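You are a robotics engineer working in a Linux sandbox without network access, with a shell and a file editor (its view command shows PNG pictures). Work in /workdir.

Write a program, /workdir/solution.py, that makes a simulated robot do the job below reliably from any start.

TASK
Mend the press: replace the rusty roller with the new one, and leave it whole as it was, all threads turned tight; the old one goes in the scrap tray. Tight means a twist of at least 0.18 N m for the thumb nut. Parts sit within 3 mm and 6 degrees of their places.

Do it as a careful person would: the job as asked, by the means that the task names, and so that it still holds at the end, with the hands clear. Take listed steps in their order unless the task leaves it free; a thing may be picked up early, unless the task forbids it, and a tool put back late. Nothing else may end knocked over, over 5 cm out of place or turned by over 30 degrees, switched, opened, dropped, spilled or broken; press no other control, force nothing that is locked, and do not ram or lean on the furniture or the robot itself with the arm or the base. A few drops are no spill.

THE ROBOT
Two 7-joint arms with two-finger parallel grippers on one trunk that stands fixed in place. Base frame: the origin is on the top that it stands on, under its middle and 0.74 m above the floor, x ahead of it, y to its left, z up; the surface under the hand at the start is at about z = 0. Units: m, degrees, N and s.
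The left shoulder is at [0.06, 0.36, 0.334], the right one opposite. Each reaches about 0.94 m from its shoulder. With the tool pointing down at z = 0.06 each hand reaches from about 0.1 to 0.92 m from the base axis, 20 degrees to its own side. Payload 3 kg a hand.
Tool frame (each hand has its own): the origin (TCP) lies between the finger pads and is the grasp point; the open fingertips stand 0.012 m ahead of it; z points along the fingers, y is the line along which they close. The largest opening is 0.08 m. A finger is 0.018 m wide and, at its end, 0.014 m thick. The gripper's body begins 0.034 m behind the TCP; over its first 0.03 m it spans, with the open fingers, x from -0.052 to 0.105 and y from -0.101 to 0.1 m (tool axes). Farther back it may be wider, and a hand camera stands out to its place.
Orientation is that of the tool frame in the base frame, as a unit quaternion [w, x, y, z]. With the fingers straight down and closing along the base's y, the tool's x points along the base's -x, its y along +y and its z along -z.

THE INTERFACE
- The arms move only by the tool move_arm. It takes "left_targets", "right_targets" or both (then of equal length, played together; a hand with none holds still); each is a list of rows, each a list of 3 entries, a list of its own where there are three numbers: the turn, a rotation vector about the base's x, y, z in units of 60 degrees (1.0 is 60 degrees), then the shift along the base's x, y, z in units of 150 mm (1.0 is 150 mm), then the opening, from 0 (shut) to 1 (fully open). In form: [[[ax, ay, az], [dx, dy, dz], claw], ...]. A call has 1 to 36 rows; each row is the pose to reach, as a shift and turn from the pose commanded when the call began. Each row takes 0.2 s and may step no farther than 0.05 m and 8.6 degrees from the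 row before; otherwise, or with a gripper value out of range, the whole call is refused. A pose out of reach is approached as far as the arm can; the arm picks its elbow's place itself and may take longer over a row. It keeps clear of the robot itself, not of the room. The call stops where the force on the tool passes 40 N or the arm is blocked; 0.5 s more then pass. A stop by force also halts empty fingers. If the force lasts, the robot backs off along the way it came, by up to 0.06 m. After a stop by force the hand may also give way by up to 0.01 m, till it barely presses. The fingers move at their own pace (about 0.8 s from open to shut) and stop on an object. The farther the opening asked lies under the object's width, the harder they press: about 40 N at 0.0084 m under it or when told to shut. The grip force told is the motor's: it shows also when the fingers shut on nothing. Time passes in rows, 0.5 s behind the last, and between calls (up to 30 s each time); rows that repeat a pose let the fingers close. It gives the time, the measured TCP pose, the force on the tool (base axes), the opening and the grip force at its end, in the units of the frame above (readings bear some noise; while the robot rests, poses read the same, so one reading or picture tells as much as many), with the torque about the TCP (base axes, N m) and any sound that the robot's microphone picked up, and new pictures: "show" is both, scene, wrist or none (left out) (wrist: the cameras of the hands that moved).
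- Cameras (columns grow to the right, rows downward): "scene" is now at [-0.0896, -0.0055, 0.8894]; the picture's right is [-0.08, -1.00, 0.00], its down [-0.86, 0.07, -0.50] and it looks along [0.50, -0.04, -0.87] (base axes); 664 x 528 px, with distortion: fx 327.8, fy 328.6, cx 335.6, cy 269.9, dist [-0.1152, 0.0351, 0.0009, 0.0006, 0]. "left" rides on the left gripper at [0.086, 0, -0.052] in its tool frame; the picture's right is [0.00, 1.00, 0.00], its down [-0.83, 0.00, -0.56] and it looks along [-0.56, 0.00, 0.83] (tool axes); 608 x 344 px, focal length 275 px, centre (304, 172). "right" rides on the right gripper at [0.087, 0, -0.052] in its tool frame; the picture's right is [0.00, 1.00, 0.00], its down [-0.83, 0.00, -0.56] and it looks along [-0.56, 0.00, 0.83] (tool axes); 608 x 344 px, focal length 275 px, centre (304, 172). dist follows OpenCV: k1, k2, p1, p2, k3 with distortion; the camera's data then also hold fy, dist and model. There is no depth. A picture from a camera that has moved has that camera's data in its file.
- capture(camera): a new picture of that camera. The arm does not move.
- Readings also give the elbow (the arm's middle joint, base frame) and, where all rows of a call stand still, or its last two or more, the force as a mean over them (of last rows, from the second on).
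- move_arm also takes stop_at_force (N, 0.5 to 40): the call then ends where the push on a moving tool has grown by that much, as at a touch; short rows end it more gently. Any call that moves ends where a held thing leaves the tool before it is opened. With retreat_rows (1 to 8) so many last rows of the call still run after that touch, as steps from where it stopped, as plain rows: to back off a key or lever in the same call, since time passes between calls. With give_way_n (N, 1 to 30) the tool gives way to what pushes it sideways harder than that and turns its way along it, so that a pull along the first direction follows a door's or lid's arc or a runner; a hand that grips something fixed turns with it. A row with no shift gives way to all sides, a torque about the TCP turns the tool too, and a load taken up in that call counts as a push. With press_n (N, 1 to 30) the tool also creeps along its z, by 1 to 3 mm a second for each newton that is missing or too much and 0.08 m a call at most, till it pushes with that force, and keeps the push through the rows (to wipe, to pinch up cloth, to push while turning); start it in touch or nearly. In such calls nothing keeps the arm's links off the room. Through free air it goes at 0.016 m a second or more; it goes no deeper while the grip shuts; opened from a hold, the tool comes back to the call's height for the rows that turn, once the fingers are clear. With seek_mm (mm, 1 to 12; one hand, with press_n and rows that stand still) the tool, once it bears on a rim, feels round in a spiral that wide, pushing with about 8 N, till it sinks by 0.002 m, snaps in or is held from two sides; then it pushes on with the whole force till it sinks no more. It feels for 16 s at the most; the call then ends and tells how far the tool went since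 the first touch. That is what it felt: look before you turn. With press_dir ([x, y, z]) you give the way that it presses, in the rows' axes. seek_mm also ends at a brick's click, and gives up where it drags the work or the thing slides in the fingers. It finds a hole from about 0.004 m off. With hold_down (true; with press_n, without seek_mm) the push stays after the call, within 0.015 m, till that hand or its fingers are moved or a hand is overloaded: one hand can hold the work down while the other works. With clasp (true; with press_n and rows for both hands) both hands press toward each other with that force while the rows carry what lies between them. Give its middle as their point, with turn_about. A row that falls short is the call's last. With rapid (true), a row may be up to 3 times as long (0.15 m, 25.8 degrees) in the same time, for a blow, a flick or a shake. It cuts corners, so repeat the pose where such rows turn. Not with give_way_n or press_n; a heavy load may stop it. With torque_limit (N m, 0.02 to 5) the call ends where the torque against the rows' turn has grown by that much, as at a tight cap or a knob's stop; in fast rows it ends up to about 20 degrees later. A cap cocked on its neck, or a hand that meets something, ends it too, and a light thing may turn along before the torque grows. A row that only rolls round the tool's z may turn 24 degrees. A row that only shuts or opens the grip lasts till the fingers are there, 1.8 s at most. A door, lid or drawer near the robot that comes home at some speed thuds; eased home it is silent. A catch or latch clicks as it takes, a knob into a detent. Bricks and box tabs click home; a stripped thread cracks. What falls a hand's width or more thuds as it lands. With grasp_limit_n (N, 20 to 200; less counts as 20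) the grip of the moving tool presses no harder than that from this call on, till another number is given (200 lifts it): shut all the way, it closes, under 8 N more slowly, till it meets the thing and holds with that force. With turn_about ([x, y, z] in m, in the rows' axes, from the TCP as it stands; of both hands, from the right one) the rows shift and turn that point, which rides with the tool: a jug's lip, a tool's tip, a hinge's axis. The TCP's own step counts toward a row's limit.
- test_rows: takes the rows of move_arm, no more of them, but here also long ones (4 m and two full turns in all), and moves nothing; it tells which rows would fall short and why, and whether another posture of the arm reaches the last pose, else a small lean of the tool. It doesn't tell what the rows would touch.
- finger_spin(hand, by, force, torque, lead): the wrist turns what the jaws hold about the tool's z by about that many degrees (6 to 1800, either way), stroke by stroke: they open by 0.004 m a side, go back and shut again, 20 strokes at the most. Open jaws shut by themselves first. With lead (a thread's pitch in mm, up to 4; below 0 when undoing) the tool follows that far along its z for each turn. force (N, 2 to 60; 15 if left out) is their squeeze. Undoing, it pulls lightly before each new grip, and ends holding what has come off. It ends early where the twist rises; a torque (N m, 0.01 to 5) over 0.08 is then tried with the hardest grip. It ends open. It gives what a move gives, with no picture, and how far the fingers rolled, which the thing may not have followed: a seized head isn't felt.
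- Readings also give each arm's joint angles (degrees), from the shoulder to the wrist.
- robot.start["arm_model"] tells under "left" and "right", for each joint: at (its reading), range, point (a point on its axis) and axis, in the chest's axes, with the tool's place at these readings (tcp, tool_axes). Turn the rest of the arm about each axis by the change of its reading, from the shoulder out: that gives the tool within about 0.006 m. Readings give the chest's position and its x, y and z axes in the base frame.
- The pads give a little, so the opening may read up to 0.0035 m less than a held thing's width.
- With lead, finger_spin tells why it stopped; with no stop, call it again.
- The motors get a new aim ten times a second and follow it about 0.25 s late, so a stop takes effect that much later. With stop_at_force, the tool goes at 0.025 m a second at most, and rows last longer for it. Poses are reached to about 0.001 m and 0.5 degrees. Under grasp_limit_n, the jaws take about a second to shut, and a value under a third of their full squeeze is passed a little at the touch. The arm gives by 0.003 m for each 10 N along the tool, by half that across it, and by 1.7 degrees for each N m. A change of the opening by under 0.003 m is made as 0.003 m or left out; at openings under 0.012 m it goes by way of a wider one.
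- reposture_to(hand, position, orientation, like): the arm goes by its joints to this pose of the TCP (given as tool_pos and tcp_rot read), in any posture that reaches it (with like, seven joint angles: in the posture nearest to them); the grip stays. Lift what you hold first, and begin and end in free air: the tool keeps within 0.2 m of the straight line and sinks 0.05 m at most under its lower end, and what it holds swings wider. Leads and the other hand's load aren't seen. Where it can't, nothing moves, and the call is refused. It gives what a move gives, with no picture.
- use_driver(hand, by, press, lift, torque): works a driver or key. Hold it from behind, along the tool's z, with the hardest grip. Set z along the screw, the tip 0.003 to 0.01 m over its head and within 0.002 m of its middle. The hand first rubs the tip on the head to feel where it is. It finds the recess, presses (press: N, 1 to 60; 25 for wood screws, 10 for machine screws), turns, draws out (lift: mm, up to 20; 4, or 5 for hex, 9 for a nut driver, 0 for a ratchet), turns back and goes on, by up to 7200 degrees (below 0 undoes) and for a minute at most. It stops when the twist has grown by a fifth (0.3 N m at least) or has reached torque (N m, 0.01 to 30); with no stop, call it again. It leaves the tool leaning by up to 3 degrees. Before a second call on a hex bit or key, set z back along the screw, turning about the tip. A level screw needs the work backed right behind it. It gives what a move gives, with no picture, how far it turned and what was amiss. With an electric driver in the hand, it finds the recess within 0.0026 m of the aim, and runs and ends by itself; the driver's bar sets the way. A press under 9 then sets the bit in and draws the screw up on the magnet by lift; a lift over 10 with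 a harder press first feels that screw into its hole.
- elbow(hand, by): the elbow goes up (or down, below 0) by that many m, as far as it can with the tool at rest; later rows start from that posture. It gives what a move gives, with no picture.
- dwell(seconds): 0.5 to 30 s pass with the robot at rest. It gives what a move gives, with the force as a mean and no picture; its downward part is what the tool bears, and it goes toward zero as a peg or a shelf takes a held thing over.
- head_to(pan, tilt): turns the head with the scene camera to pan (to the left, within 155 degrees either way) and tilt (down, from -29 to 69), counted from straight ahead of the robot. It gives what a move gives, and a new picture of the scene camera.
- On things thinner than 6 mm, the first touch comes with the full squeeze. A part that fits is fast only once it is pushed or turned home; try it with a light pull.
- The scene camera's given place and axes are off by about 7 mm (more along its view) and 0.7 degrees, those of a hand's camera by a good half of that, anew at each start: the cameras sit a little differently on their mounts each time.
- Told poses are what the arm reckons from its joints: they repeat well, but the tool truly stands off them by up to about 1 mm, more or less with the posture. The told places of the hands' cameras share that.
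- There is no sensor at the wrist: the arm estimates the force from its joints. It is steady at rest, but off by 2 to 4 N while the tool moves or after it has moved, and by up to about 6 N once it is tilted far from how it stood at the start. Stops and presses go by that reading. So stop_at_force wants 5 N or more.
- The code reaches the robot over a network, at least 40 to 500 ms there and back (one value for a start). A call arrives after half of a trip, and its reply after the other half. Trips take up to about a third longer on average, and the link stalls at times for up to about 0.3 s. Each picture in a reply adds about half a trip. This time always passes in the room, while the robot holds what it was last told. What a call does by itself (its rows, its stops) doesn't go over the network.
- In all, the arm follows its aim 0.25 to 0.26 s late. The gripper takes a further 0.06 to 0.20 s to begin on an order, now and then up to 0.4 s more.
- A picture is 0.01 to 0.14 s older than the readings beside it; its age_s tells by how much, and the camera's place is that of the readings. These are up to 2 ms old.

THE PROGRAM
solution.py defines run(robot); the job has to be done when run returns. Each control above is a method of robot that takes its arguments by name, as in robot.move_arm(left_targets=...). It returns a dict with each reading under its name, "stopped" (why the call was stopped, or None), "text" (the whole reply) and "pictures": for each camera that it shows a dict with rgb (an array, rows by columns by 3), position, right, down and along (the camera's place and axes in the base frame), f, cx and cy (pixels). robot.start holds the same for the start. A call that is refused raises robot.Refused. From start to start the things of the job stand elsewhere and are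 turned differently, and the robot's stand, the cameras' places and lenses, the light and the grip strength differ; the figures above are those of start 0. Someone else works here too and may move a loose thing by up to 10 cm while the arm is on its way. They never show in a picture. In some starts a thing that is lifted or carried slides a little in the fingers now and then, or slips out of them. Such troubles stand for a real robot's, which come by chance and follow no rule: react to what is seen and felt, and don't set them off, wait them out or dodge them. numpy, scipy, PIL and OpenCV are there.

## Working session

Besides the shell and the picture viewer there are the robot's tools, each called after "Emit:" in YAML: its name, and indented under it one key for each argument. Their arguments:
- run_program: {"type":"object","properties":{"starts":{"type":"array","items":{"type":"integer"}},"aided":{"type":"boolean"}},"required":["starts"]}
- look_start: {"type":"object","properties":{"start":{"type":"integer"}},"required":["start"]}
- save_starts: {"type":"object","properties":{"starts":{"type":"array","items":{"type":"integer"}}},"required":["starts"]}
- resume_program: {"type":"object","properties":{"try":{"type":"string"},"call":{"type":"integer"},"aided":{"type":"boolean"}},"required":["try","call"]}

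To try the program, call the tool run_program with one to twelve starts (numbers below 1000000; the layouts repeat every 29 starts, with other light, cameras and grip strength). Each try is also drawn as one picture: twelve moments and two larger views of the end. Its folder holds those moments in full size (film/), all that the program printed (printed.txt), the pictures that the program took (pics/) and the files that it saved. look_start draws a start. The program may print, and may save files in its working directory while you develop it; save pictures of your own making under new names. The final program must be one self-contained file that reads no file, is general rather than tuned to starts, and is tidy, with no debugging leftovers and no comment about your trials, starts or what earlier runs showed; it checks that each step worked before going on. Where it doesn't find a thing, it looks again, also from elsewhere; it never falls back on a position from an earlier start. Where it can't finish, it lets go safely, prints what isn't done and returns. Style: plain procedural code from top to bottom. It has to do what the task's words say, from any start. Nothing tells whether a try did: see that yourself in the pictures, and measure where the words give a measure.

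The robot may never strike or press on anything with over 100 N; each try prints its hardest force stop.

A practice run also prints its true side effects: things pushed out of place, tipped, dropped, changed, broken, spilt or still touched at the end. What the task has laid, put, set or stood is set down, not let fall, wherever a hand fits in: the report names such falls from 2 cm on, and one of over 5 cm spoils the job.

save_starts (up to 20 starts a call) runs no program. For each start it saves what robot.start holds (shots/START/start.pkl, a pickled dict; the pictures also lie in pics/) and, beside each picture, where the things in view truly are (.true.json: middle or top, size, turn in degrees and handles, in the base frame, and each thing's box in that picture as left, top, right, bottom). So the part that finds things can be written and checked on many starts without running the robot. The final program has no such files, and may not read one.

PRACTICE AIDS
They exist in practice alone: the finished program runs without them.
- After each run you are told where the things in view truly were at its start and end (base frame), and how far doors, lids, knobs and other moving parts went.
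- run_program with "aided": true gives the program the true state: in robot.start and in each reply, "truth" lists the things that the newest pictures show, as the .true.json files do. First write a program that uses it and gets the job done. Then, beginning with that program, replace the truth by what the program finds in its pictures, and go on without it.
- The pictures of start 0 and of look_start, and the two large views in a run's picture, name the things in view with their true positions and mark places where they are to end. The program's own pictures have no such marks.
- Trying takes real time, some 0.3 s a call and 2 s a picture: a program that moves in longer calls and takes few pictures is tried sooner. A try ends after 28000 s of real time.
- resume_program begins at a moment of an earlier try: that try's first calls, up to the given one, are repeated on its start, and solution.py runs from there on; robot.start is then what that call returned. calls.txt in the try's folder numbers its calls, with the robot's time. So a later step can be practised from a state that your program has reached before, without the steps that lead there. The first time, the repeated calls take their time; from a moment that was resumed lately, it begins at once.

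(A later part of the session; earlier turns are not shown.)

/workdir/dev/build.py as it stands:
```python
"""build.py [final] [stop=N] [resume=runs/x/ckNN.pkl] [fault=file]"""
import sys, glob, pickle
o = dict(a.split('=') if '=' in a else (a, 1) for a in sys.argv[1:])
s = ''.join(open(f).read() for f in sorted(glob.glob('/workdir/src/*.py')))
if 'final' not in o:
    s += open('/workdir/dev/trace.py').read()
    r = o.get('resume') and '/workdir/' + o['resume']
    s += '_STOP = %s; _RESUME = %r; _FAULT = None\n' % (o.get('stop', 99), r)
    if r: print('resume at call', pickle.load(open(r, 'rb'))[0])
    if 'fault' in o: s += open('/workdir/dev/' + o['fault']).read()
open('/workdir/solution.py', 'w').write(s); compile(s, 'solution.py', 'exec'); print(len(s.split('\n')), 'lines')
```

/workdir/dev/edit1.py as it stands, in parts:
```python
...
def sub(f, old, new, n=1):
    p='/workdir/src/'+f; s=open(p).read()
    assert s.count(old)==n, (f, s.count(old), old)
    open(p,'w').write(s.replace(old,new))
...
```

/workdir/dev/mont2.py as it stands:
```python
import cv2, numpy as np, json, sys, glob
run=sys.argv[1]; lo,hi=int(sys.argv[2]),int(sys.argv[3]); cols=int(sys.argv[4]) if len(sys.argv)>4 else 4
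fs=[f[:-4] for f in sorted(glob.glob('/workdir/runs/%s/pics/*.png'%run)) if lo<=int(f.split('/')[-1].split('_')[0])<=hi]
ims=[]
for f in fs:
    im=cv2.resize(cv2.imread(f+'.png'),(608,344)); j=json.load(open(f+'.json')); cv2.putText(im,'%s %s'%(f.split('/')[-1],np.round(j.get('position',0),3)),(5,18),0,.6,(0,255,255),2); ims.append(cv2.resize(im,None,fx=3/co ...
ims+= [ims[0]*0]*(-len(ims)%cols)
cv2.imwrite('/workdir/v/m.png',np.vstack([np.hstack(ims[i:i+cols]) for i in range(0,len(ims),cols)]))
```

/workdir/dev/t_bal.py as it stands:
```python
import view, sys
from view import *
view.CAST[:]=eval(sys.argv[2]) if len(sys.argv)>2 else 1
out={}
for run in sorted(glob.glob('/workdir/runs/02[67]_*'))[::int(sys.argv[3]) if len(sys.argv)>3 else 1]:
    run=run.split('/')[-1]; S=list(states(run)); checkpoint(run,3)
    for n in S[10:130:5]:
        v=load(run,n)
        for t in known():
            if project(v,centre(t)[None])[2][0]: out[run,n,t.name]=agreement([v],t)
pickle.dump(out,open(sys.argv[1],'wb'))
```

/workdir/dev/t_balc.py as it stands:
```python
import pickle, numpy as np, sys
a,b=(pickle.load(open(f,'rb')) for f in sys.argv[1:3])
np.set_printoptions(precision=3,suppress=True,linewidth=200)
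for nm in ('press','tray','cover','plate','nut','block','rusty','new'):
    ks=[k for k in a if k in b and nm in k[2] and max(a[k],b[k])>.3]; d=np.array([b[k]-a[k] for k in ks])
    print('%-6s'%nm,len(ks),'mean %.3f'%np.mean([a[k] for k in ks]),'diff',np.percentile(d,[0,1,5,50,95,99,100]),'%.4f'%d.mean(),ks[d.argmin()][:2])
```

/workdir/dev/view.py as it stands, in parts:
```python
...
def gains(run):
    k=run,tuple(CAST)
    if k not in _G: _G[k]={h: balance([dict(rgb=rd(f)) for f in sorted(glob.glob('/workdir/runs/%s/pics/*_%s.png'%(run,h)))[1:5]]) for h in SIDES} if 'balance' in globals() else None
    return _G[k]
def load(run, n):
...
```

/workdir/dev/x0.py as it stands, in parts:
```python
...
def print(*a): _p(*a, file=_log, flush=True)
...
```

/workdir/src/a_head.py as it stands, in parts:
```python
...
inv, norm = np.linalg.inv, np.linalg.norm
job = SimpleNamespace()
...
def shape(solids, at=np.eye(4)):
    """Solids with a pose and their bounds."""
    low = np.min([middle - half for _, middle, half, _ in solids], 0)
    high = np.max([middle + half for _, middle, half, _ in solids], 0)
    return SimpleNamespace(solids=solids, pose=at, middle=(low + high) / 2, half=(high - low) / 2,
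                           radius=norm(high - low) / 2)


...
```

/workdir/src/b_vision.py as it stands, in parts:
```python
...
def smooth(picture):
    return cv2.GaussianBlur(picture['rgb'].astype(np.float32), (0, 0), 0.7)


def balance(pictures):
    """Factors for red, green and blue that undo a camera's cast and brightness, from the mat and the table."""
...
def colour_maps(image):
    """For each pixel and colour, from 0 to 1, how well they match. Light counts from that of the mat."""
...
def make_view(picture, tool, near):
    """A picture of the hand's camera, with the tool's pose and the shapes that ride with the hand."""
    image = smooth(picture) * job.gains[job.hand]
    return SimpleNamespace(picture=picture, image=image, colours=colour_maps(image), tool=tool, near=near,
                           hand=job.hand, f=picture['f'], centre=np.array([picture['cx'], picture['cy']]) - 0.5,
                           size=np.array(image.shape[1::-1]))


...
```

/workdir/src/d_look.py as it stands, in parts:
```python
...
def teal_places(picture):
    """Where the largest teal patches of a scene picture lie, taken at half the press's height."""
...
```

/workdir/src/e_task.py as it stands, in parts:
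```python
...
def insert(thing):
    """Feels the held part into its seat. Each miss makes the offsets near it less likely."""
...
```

```bash
cd /workdir && cat dev/view.py | head -60; ls /tmp/*.pkl 2>/dev/null
```

```text
"""offline: load(run, call) gives the view and restores the state at that picture"""
import pickle, glob, json, sys
import os
for f in sorted(glob.glob(os.environ.get('SRC','/workdir/src')+'/*.py')): exec(open(f).read())
from PIL import Image
job.random = np.random.default_rng(0); make_things(); blank_map()
def states(run):
    f = open('/workdir/runs/%s/states.pkl' % run, 'rb'); out = {}
    while True:
        try: s = pickle.load(f)
        except EOFError: return out
        out[s['n']] = s
def by(name): return [t for t in [job.press, job.tray, *job.parts] if name in t.name][0]
_G={}; CAST=np.ones(3)
def rd(f): return (np.array(Image.open(f).convert('RGB'))*CAST).clip(0,255).round().astype(np.uint8)
def gains(run):
    k=run,tuple(CAST)
    if k not in _G: _G[k]={h: balance([dict(rgb=rd(f)) for f in sorted(glob.glob('/workdir/runs/%s/pics/*_%s.png'%(run,h)))[1:5]]) for h in SIDES} if 'balance' in globals() else None
    return _G[k]
def load(run, n):
    job.gains = gains(run)
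    S = states(run); s = S[n]
    files = sorted((f[:-4] for f in glob.glob('/workdir/runs/%s/pics/*.png' % run) if 'scene' not in f), key=lambda f: int(f.split('/')[-1].split('_')[0]))
    eye = apply(s['tool'], np.array([.0865, 0, -.052])); k = list(S).index(n); files = [f for f in files if not f.split('/')[-1].startswith('000')]
    f = min((f for f in files[max(0, k - 1):k + 4]), key=lambda f: norm(json.load(open(f + '.json'))['position'] - eye) + 1e-3 * abs(files.index(f) - k))
    p = json.load(open(f + '.json')); p['rgb'] = rd(f + '.png')
    job.mounts, job.hand, job.hold = s['mounts'], s['hand'], s['hold']; job.held = s['held'] and by(s['held'])
    for t in [job.press, job.tray, *job.parts]: t.pose, t.seated = s['things'][t.name]
    vars(job.press).update(vars(press_model()), pose=job.press.pose)
    if 'v2' not in s:
        told = pose(p['position']); told[:3, :3] = np.array([p['right'], p['down'], p['along']]).T
        job.mounts = {h: inv(s['tool']) @ told @ m for h, m in s['mounts'].items()}; p['told'] = told
    v = make_view(p, s['tool'], [fingers(s['tool'], s['gap'])] + ([shape(job.held.solids, job.held.pose)] if job.held else [])); v.rgb, v.truth, v.tool, v.n = p['rgb'], s['truth'], s['tool'], n
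    return v
def checkpoint(run, k):
    vars(job).update(pickle.load(open('/workdir/runs/%s/ck%02d.pkl' % (run, k), 'rb'))[2])
def fmt(T): return '[%.1f %.1f %.1f|' % tuple(T[:3, 3] * 1000) + '%.1f %.1f %.1f]' % tuple(Rotation.from_matrix(T[:3, :3]).as_euler('ZYX', degrees=True))
def draw(v, things=None, sc=1, crop=False):
    im = cv2.resize(v.rgb, None, fx=sc, fy=sc, interpolation=cv2.INTER_CUBIC); P = []
    for t in known() if things is None else things:
        e = find_edges(v, t, 3)
        if e is None: continue
        P.append(e.pixels)
        for u, w, o in zip(e.pixels, e.weight, e.offset):
            c = tuple(((u + .5) * sc - .5).round().astype(int)); cv2.circle(im, c, int(sc > 1), (0, 255, 0) if w > .3 and abs(o) < 1 else (255, 0, 255), -1)
    if crop and P:
        uv = np.vstack(P); a = np.maximum(uv.min(0) - 15, 0).astype(int); b = (uv.max(0) + 15).astype(int)
        im = np.ascontiguousarray(im[a[1] * sc:b[1] * sc, a[0] * sc:b[0] * sc])
    cv2.putText(im, str(v.n), (3, 14), 0, .5, (255, 255, 0)); return im
def sheet(ims, out='/workdir/v/m.png', width=1850):
    rows = []; cur = []; x = 0
    for a in ims:
        if x + a.shape[1] > width and cur: rows.append(cur); cur = []; x = 0
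        cur.append(a); x += a.shape[1] + 4
    rows.append(cur)
    W = np.zeros((sum(max(a.shape[0] for a in r) + 4 for r in rows), max(sum(a.shape[1] + 4 for a in r) for r in rows), 3), np.uint8); y = 0
    for r in rows:
        x = 0
        for a in r: W[y:y + a.shape[0], x:x + a.shape[1]] = a; x += a.shape[1] + 4
        y += max(a.shape[0] for a in r) + 4
/tmp/b_c1.pkl
/tmp/b_c2.pkl
/tmp/b_c3.pkl
/tmp/b_c4.pkl
/tmp/b_new.pkl
/tmp/b_old.pkl
```

```bash
cd /workdir && cp -r src dev/src_v32a && python3 - <<'E'
import sys; sys.path.insert(0,'dev')
from edit1 import *
sub(B,'''    image = smooth(picture) * job.gains[job.hand]
    return SimpleNamespace(picture=picture, image=image, colours=colour_maps(image), tool=tool, near=near,
                           hand=job.hand, f=picture['f'], centre=np.array([picture['cx'], picture['cy']]) - 0.5,
                           size=np.array(image.shape[1::-1]))
''','''    image, glare = smooth(picture) * job.gains[job.hand], 255 * float(np.min(job.gains[job.hand]))
    return SimpleNamespace(picture=picture, image=image, colours=colour_maps(image.clip(0, glare)), tool=tool,
                           near=near, hand=job.hand, f=picture['f'], size=np.array(image.shape[1::-1]),
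                           centre=np.array([picture['cx'], picture['cy']]) - 0.5)
''')
E
cd dev && (python3 t_bal.py /tmp/n0.pkl "1" 3 & python3 t_bal.py /tmp/n1.pkl "(1.43,1.2,0.95)" 3 & SRC=/workdir/dev/src_v32a python3 t_bal.py /tmp/o0.pkl "1" 3 & SRC=/workdir/dev/src_v32a python3 t_bal.py /tmp/o1.pkl "(1.43,1.2,0.95)" 3 ; wait); echo old vs new plain; python3 t_balc.py /tmp/o0.pkl /tmp/n0.pkl; echo old cast; python3 t_balc.py /tmp/o0.pkl /tmp/o1.pkl; echo new cast; python3 t_balc.py /tmp/n0.pkl /tmp/n1.pkl
```

```text
old vs new plain
press  100 mean 0.688 diff [0. 0. 0. 0. 0. 0. 0.] 0.0000 ('026_start55', 55)
tray   77 mean 0.679 diff [0. 0. 0. 0. 0. 0. 0.] 0.0000 ('026_start55', 55)
cover  68 mean 0.781 diff [0. 0. 0. 0. 0. 0. 0.] 0.0000 ('026_start55', 119)
plate  32 mean 0.773 diff [0. 0. 0. 0. 0. 0. 0.] 0.0000 ('026_start58', 157)
nut    100 mean 0.769 diff [0. 0. 0. 0. 0. 0. 0.] 0.0000 ('026_start55', 89)
block  59 mean 0.700 diff [0. 0. 0. 0. 0. 0. 0.] 0.0000 ('026_start58', 202)
rusty  32 mean 0.720 diff [0. 0. 0. 0. 0. 0. 0.] 0.0000 ('026_start58', 253)
new    25 mean 0.477 diff [-0.016 -0.012  0.     0.     0.     0.     0.   ] -0.0006 ('027_start67', 206)
old cast
press  100 mean 0.688 diff [-0.429 -0.407 -0.054 -0.001  0.004  0.01   0.014] -0.0143 ('027_start67', 206)
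tray   77 mean 0.679 diff [-0.192 -0.081 -0.031 -0.001  0.007  0.014  0.024] -0.0055 ('026_start55', 463)
cover  68 mean 0.781 diff [-0.113 -0.069 -0.023 -0.     0.005  0.008  0.011] -0.0036 ('027_start67', 151)
plate  32 mean 0.773 diff [-0.708 -0.695 -0.65  -0.     0.004  0.007  0.007] -0.1047 ('027_start70', 545)
nut    100 mean 0.769 diff [-0.185 -0.137 -0.034 -0.     0.014  0.025  0.03 ] -0.0054 ('027_start67', 206)
block  59 mean 0.700 diff [-0.344 -0.324 -0.052 -0.     0.014  0.022  0.022] -0.0144 ('027_start73', 228)
rusty  32 mean 0.720 diff [-0.016 -0.014 -0.009  0.     0.011  0.012  0.012] -0.0002 ('027_start76', 373)
new    25 mean 0.477 diff [-0.116 -0.113 -0.095 -0.01   0.018  0.024  0.025] -0.0217 ('027_start70', 273)
new cast
press  100 mean 0.688 diff [-0.035 -0.019 -0.01  -0.001  0.006  0.01   0.014] -0.0010 ('027_start67', 557)
tray   77 mean 0.679 diff [-0.192 -0.081 -0.031 -0.001  0.007  0.014  0.024] -0.0055 ('026_start55', 463)
cover  68 mean 0.781 diff [-0.062 -0.037 -0.012  0.     0.006  0.011  0.012] -0.0016 ('027_start70', 659)
plate  32 mean 0.773 diff [-0.061 -0.049 -0.021  0.     0.007  0.009  0.01 ] -0.0035 ('027_start70', 659)
nut    100 mean 0.769 diff [-0.152 -0.137 -0.034 -0.     0.014  0.025  0.03 ] -0.0050 ('027_start67', 206)
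block  59 mean 0.700 diff [-0.335 -0.305 -0.039 -0.     0.014  0.022  0.023] -0.0132 ('027_start73', 228)
rusty  32 mean 0.720 diff [-0.016 -0.014 -0.009  0.     0.011  0.012  0.012] -0.0002 ('027_start76', 373)
new    25 mean 0.476 diff [-0.05  -0.044 -0.026 -0.     0.018  0.023  0.024] -0.0033 ('027_start70', 384)
```

```bash
cd /workdir && ls shots/200/pics; python3 -c "
import json;print(json.load(open('shots/200/pics/000_scene.true.json')))" | head -c 900; cat > dev/t_teal.py <<'E'
from view import *
bad=[];errs=[]
for d in sorted(glob.glob('/workdir/shots/*'),key=lambda d:int(d.split('/')[-1])):
    s=pickle.load(open(d+'/start.pkl','rb')); job.reply=s; job.arms=s['arm_model']
    T=json.load(open(glob.glob(d+'/pics/*scene.true.json')[0]))
    T=T if isinstance(T,list) else T.get('things',T)
    tp=[t for t in T if 'cover' in t['name'] or t['name'].strip()=='press' or 'frame' in t['name']]
    job.hand='left'
    P=teal_places(s['pictures']['scene']); g=balance([s['pictures']['scene']])
    if not tp: print(d,'no truth',np.round(P,3),g); continue
    c=np.array(tp[0].get('middle',tp[0].get('top')))
    e=[norm((p-c)[:2]) for p in P]
    errs.append(e[0] if e else 9)
    if not e or e[0]>.05: print(d,np.round(e,3),g)
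print(np.percentile(errs,[50,90,99,100]),len(errs))
E
cd dev && python3 t_teal.py
```

```text
000_left.json
000_left.png
000_left.true.json
000_right.json
000_right.png
000_right.true.json
000_scene.json
000_scene.png
000_scene.true.json
{'time_s': 0.0, 'things': [{'name': 'new roller', 'centre': [0.305, -0.19, 0.025], 'size': [0.138, 0.032, 0.032], 'yaw': -90.0, 'tilt': 11, 'foot_top_z': [0.006, 0.044], 'box': [371, 293, 412, 303]}, {'name': 'top cover', 'centre': [0.355, 0.05, 0.156], 'size': [0.155, 0.075, 0.05], 'yaw': -90.0, 'tilt': 0, 'foot_top_z': [0.131, 0.181], 'box': [290, 253, 343, 280]}, {'name': 'press scrap', 'top': [0.44, 0.28, 0.013], 'size': [0.174, 0.074], 'yaw': -90.0}, {'name': 'leaflet', 'centre': [0.618, 0.32, 0.133], 'size': [0.42, 0.193, 0.265], 'yaw': -90.0, 'tilt': 0, 'foot_top_z': [0.0, 0.265], 'box': [177, 166, 308, 251]}, {'name': 'scrap tray', 'centre': [0.44, 0.28, 0.023], 'size': [0.18, 0.08, 0.028], 'yaw': -90.0, 'tilt': 0, 'foot_top_z': [0.009, 0.037], 'box': [230, 254, 283, 276]}]}Traceback (most recent call last):
  File "/workdir/dev/t_teal.py", line 12, in <module>
    e=[norm((p-c)[:2]) for p in P]
             ~^~
TypeError: unsupported operand type(s) for -: 'float' and 'NoneType'
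```

```bash
cd /workdir/dev && sed -i "s/tp\[0\].get('middle',tp\[0\].get('top'))/tp[0]['centre']/" t_teal.py && python3 t_teal.py
```

```text
[0.0119507  0.0216479  0.02884222 0.0312173 ] 180
```

```bash
cd /workdir && ls runs/031_start135; cat runs/031_start135/printed.txt; grep -n "finger_spin" runs/031_start135/calls.txt | head -20
```

```text
calls.txt
film
film.png
pics
printed.txt
solution.py
Trying again: the fingers did not get the right thumb nut.
The press is mended.
79:79 235.4 s finger_spin
82:82 295.6 s finger_spin
85:85 355.6 s finger_spin
88:88 373.8 s finger_spin
112:112 469.8 s finger_spin
115:115 530.4 s finger_spin
118:118 588.3 s finger_spin
344:344 1098.9 s finger_spin
349:349 1152.0 s finger_spin
354:354 1205.5 s finger_spin
359:359 1231.2 s finger_spin
432:432 1434.9 s finger_spin
437:437 1487.6 s finger_spin
442:442 1540.3 s finger_spin
447:447 1565.0 s finger_spin
```

```bash
cd /workdir && python3 dev/build.py final && awk 'length>120' solution.py | wc -l; rm -rf dev/src_v32; cp -r src dev/src_v32; sed -n 76,122p runs/031_start135/calls.txt; python3 dev/mont2.py 031_start135 60 122
```

```text
1572 lines
0
76 176.6 s move_arm
77 179.8 s move_arm
78 183.7 s move_arm
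79 235.4 s finger_spin
80 239.8 s move_arm
81 244.1 s move_arm
82 295.6 s finger_spin
83 300.0 s move_arm
84 304.4 s move_arm
85 355.6 s finger_spin
86 359.9 s move_arm
87 364.2 s move_arm
88 373.8 s finger_spin
89 375.1 s move_arm
90 376.9 s move_arm
91 377.8 s move_arm
92 378.9 s test_rows
93 380.0 s move_arm
94 383.8 s move_arm
95 387.5 s move_arm
96 389.6 s move_arm
97 390.6 s move_arm
98 392.1 s move_arm
99 394.8 s move_arm
100 396.3 s move_arm
101 398.5 s move_arm
102 399.6 s move_arm
103 400.6 s move_arm
104 401.8 s test_rows
105 403.8 s move_arm
106 406.1 s move_arm
107 407.2 s move_arm
108 408.2 s move_arm
109 410.6 s move_arm
110 413.7 s move_arm
111 417.2 s move_arm
112 469.8 s finger_spin
113 474.1 s move_arm
114 478.4 s move_arm
115 530.4 s finger_spin
116 534.7 s move_arm
117 539.0 s move_arm
118 588.3 s finger_spin
119 589.7 s move_arm
120 591.4 s move_arm
121 592.4 s move_arm
122 593.3 s test_rows
```

View /workdir/v/m.png

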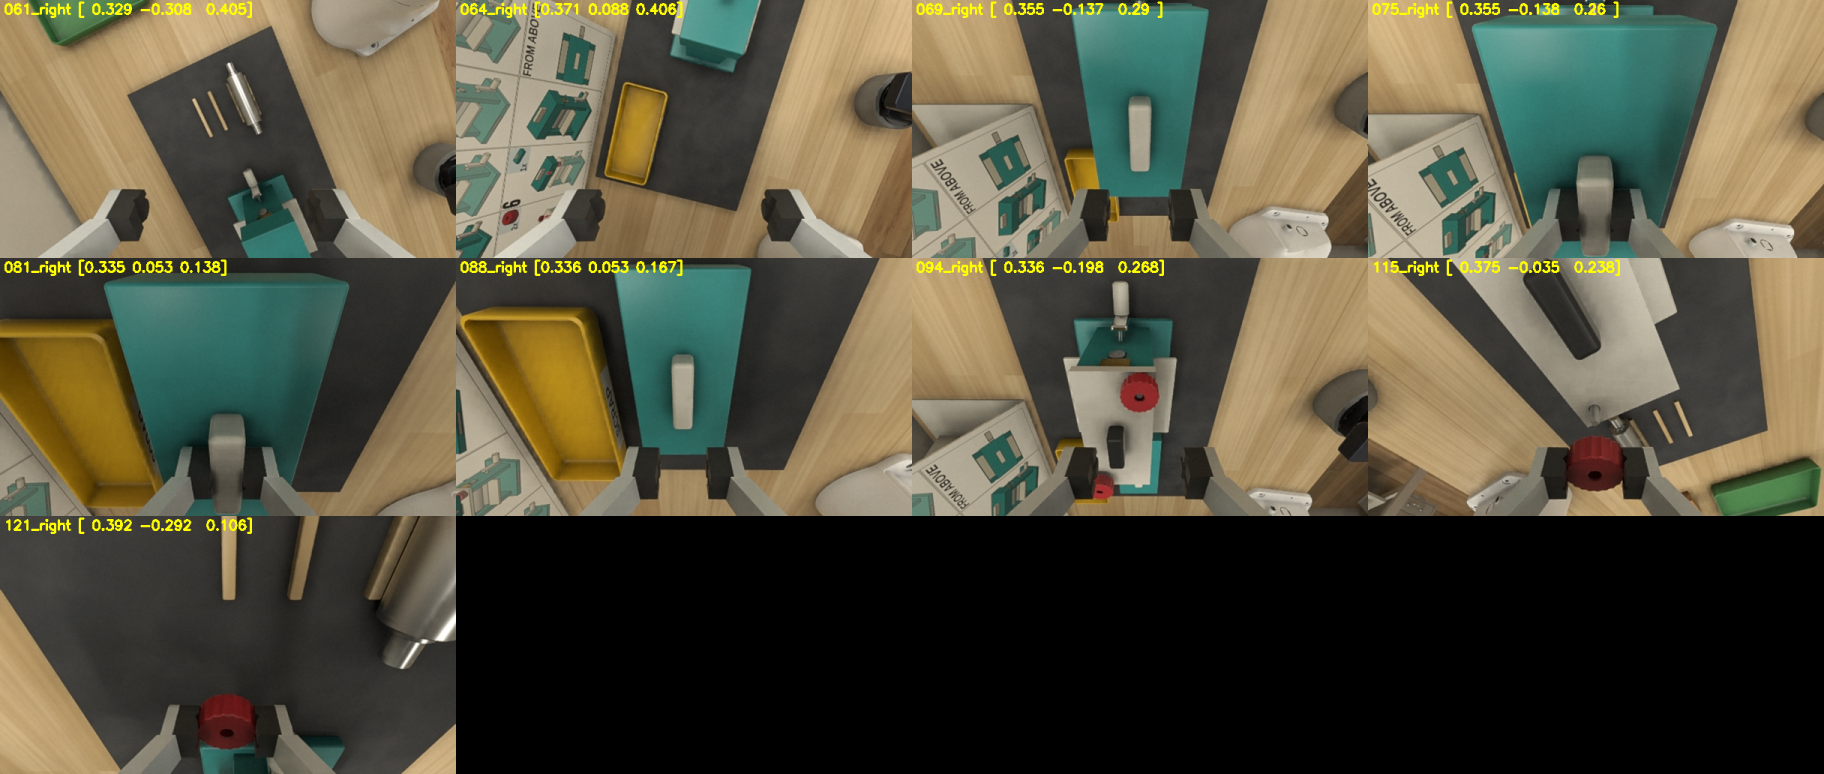

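```bash
cd /workdir && python3 dev/mont2.py 031_start135 420 530; ls runs/031_start135/pics/*.png | tail -22
```

```text
runs/031_start135/pics/436_right.png
runs/031_start135/pics/441_right.png
runs/031_start135/pics/445_right.png
runs/031_start135/pics/450_right.png
runs/031_start135/pics/455_right.png
runs/031_start135/pics/459_right.png
runs/031_start135/pics/462_right.png
runs/031_start135/pics/466_right.png
runs/031_start135/pics/470_right.png
runs/031_start135/pics/474_right.png
runs/031_start135/pics/480_right.png
runs/031_start135/pics/485_right.png
runs/031_start135/pics/491_right.png
runs/031_start135/pics/495_right.png
runs/031_start135/pics/498_right.png
runs/031_start135/pics/502_right.png
runs/031_start135/pics/506_right.png
runs/031_start135/pics/511_right.png
runs/031_start135/pics/515_right.png
runs/031_start135/pics/518_right.png
runs/031_start135/pics/523_right.png
runs/031_start135/pics/527_right.png
```

View /workdir/v/m.png

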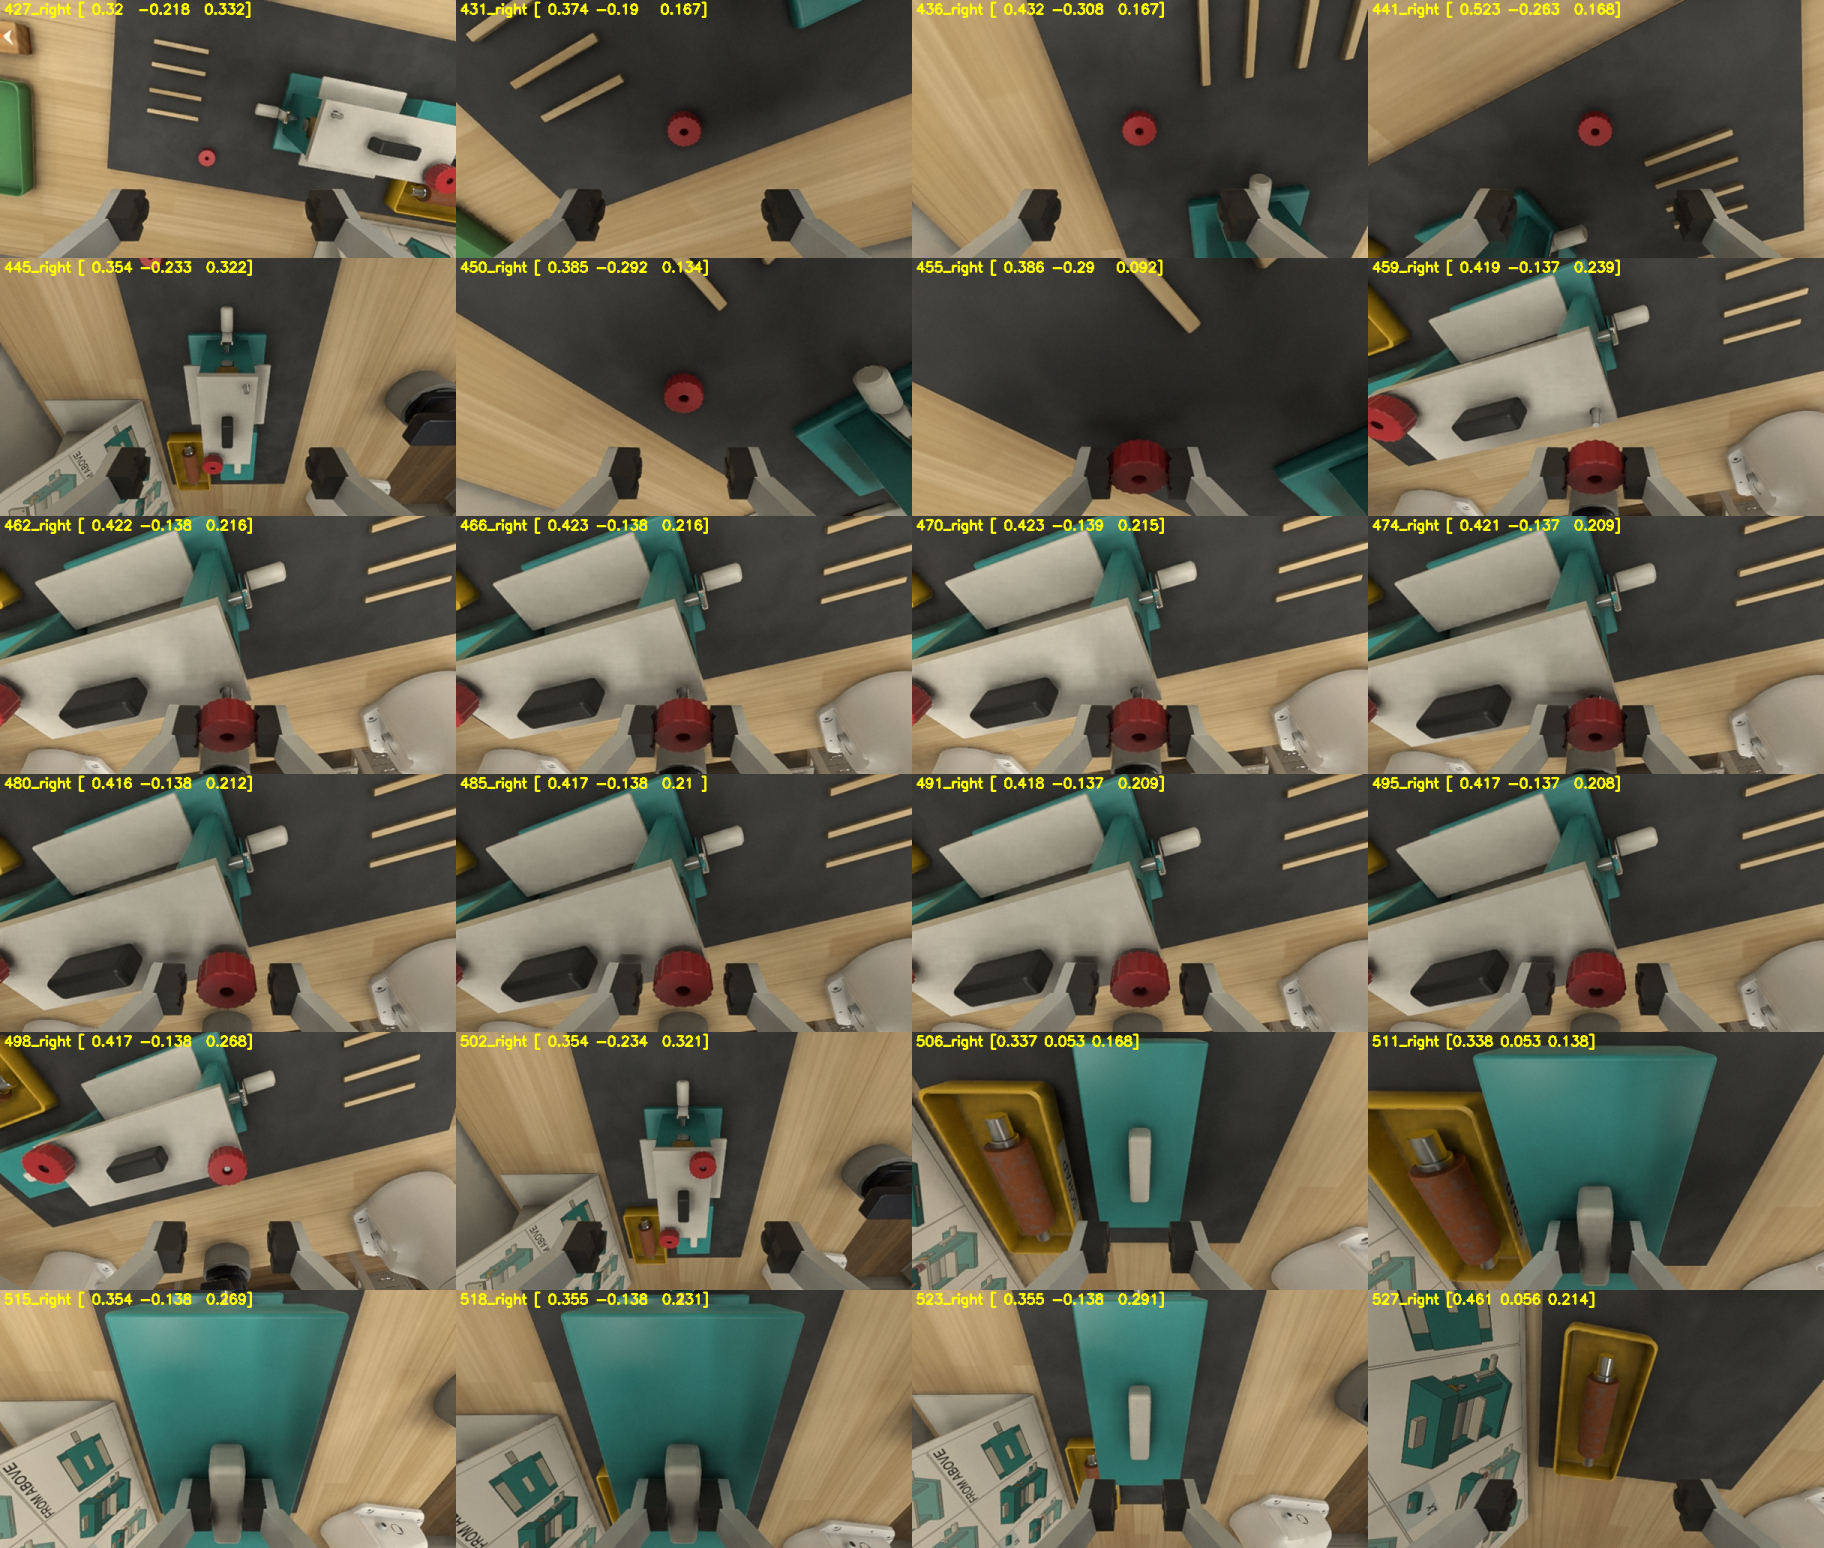

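```bash
cd /workdir && python3 dev/mont2.py 031_start135 395 432; sed -n 362,392p runs/031_start135/calls.txt
```

```text
362 1236.5 s move_arm
363 1237.7 s move_arm
364 1238.6 s move_arm
365 1240.5 s move_arm
366 1243.4 s reposture_to
367 1243.7 s test_rows
368 1245.4 s move_arm
369 1247.0 s move_arm
370 1247.9 s move_arm
371 1257.4 s test_rows
372 1259.0 s move_arm
373 1261.1 s move_arm
374 1262.1 s move_arm
375 1264.2 s move_arm
376 1267.3 s move_arm
377 1269.1 s move_arm
378 1271.0 s move_arm
379 1273.2 s move_arm
380 1274.3 s move_arm
381 1274.6 s test_rows
382 1276.8 s move_arm
383 1281.5 s move_arm
384 1282.5 s move_arm
385 1285.8 s test_rows
386 1288.8 s move_arm
387 1290.7 s move_arm
388 1291.6 s move_arm
389 1292.1 s test_rows
390 1293.8 s move_arm
391 1298.8 s move_arm
392 1300.5 s move_arm
```

View /workdir/v/m.png

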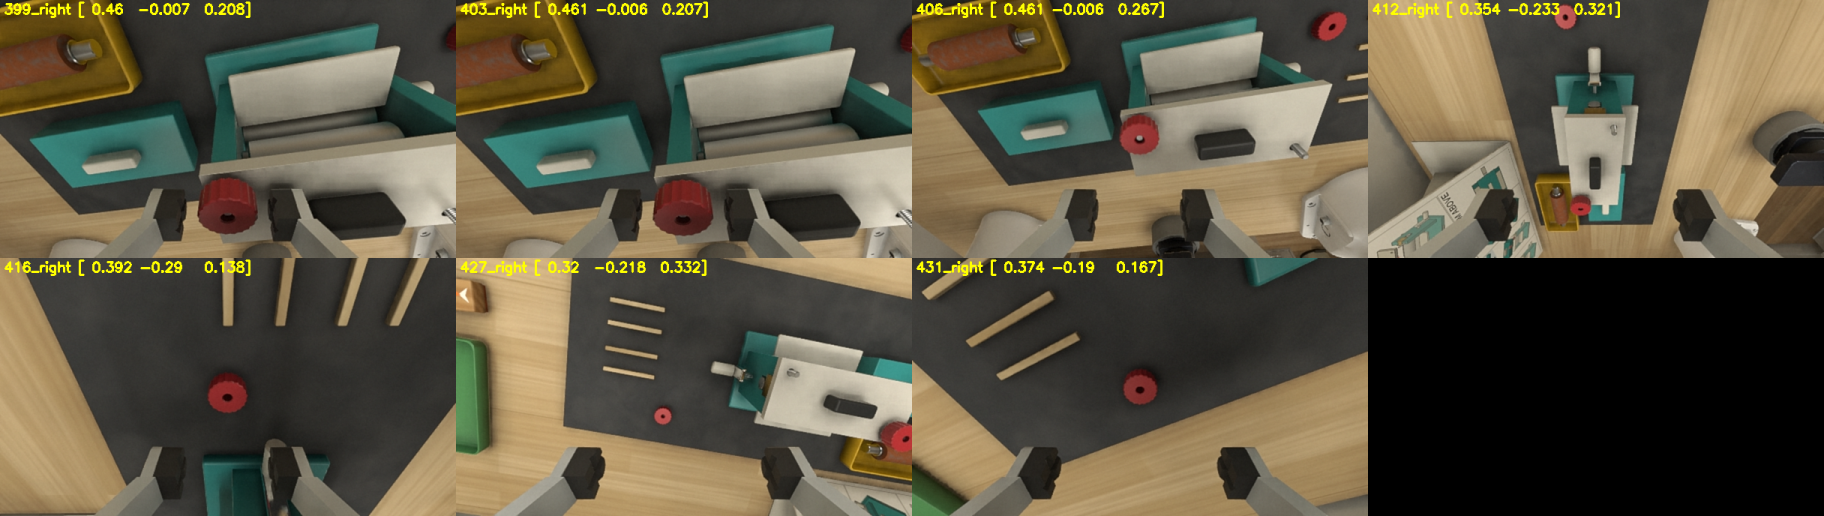

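```bash
cd /workdir && cp solution.py dev/final_v32.py && cat > solution.py <<'E'
def run(robot):
    print(robot.start['text'])
    for k in range(2):
        r = robot.move_arm(right_targets=[[[0,0,0],[0,0,0],0]]*3, show='wrist')
        print(r['text'])
E
```

```text
(no output)
```

Emit:
resume_program:
  try: "031_start135"
  call: 376

```text
start 135: the program ran to its end; ended at 1271 s after 2 calls; force stops 0; side effects: none; picture: runs/040_start135/film.png
truly, at the start (base frame, m): new roller middle [0.305, -0.29, 0.025], turned -90.0 degrees; top cover middle [0.355, -0.05, 0.156], turned -90.0 degrees; press scrap top [0.44, 0.18, 0.013], turned -90.0 degrees; leaflet middle [0.618, 0.22, 0.133], turned -90.0 degrees; press crank middle [0.355, -0.062, 0.062], turned to -0.0 degrees (shut 0.0, open 360.0); die press frame middle [0.355, -0.05, 0.081], turned -90.0 degrees
truly, at the end (base frame, m): new roller middle [0.356, -0.05, 0.102], turned -90.0 degrees; top plate middle [0.355, -0.05, 0.144], turned -91.0 degrees; top cover middle [0.336, 0.141, 0.034], turned -90.0 degrees; thumb nut middle [0.375, 0.01, 0.147], turned -152.0 degrees; thumb nut middle [0.449, -0.226, 0.017], turned -11.0 degrees; rusty roller middle [0.44, 0.18, 0.029], turned -89.0 degrees; press scrap top [0.44, 0.18, 0.013], turned -90.0 degrees; press crank middle [0.355, -0.062, 0.062], turned to 0.0 degrees (shut 0.0, open 360.0); project board middle [0.355, -0.05, 0.008], turned -90.0 degrees; die press frame middle [0.355, -0.05, 0.081], turned -90.0 degrees; woodblock middle [0.325, -0.55, 0.012], turned -85.0 degrees; scrap tray middle [0.44, 0.18, 0.023], turned -90.0 degrees; tray middle [0.48, -0.6, 0.013], turned -90.0 degrees
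truly, parts that move: press crank turns from 0 (shut) to 360 (open) degrees: -0 at the start, -0 to -0 on the way, 0 at the end
6, -3.2]
left_wrist_torque: [0.09, -0.03, 0.24]
left_finger_gap: 0.0801
left_finger_force: 0.1
left_joint angles: [27.1, -61.2, -49.7, 137.2, -42.0, 91.6, -4.2]
left_elbow: [-0.135, 0.531, 0.5328]
right_tool_pos: [0.3912, -0.2031, 0.0252]
right_tcp_rot: [0.003, 0.707, -0.707, -0.001]
right_wrist_force: [0.1, -0.2, 0.7]
right_wrist_torque: [0.01, -0.12, -0.05]
right_finger_gap: 0.0418
right_finger_force: 0.1
right_joint angles: [33.0, 17.6, -3.8, 158.6, 15.6, 4.3, -76.2]
right_elbow: [0.209, -0.2701, 0.61]
right joints allow a turn about the tool's z of: [240.0, -190.0]
chest position: [0.0001, -0.0, 0.3341]
chest axes: [[1.0, 0.0, 0.0], [0.0, 1.0, 0.0], [0.0, 0.0, 1.0]]
head pan, tilt: [-0.1, 62.0]
time: 1269.1
left_tool_pos: [0.3305, 0.6193, 0.3997]
left_tcp_rot: [0.002, 0.0, 1.0, 0.0]
left_wrist_force: [1.1, -1.6, -3.1]
left_mean force: [1.07, -1.6, -3.15]
left_wrist_torque: [0.08, -0.02, 0.24]
left_finger_gap: 0.0801
left_finger_force: 0.1
left_joint angles: [27.1, -61.2, -49.7, 137.2, -42.0, 91.6, -4.2]
left_elbow: [-0.135, 0.531, 0.5328]
right_tool_pos: [0.392, -0.2032, 0.0253]
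right_tcp_rot: [0.001, 0.707, -0.707, -0.003]
right_wrist_force: [1.1, 0.0, 0.7]
right_mean force: [0.96, -0.08, 0.76]
right_wrist_torque: [-0.03, -0.07, -0.04]
right_finger_gap: 0.0
right_finger_force: 25.3
right_joint angles: [31.7, 17.7, -2.7, 158.5, 16.0, 4.1, -76.9]
right_elbow: [0.21, -0.2721, 0.61]
right joints allow a turn about the tool's z of: [240.0, -190.0]
chest position: [0.0001, -0.0, 0.3341]
chest axes: [[1.0, 0.0, 0.0], [0.0, 1.0, 0.0], [0.0, 0.0, 1.0]]
head pan, tilt: [-0.1, 62.0]
time: 1270.6
left_tool_pos: [0.3305, 0.6193, 0.3997]
left_tcp_rot: [0.002, 0.0, 1.0, 0.0]
left_wrist_force: [1.1, -1.6, -3.1]
left_mean force: [1.09, -1.61, -3.11]
left_wrist_torque: [0.1, -0.03, 0.24]
left_finger_gap: 0.0801
left_finger_force: 0.1
left_joint angles: [27.1, -61.2, -49.7, 137.2, -42.0, 91.6, -4.2]
left_elbow: [-0.135, 0.531, 0.5328]
right_tool_pos: [0.3921, -0.2032, 0.0253]
right_tcp_rot: [0.001, 0.707, -0.707, -0.003]
right_wrist_force: [1.2, 0.1, 0.7]
right_mean force: [1.16, 0.02, 0.72]
right_wrist_torque: [-0.04, -0.05, -0.04]
right_finger_gap: 0.0
right_finger_force: 25.7
right_joint angles: [31.7, 17.7, -2.7, 158.5, 16.0, 4.1, -76.9]
right_elbow: [0.21, -0.2721, 0.61]
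right joints allow a turn about the tool's z of: [240.0, -190.0]
chest position: [0.0001, -0.0, 0.3341]
chest axes: [[1.0, 0.0, 0.0], [0.0, 1.0, 0.0], [0.0, 0.0, 1.0]]
head pan, tilt: [-0.1, 62.0]
```

```bash
cd /workdir && python3 dev/build.py final && cmp solution.py dev/final_v32.py
```

```text
1572 lines
```

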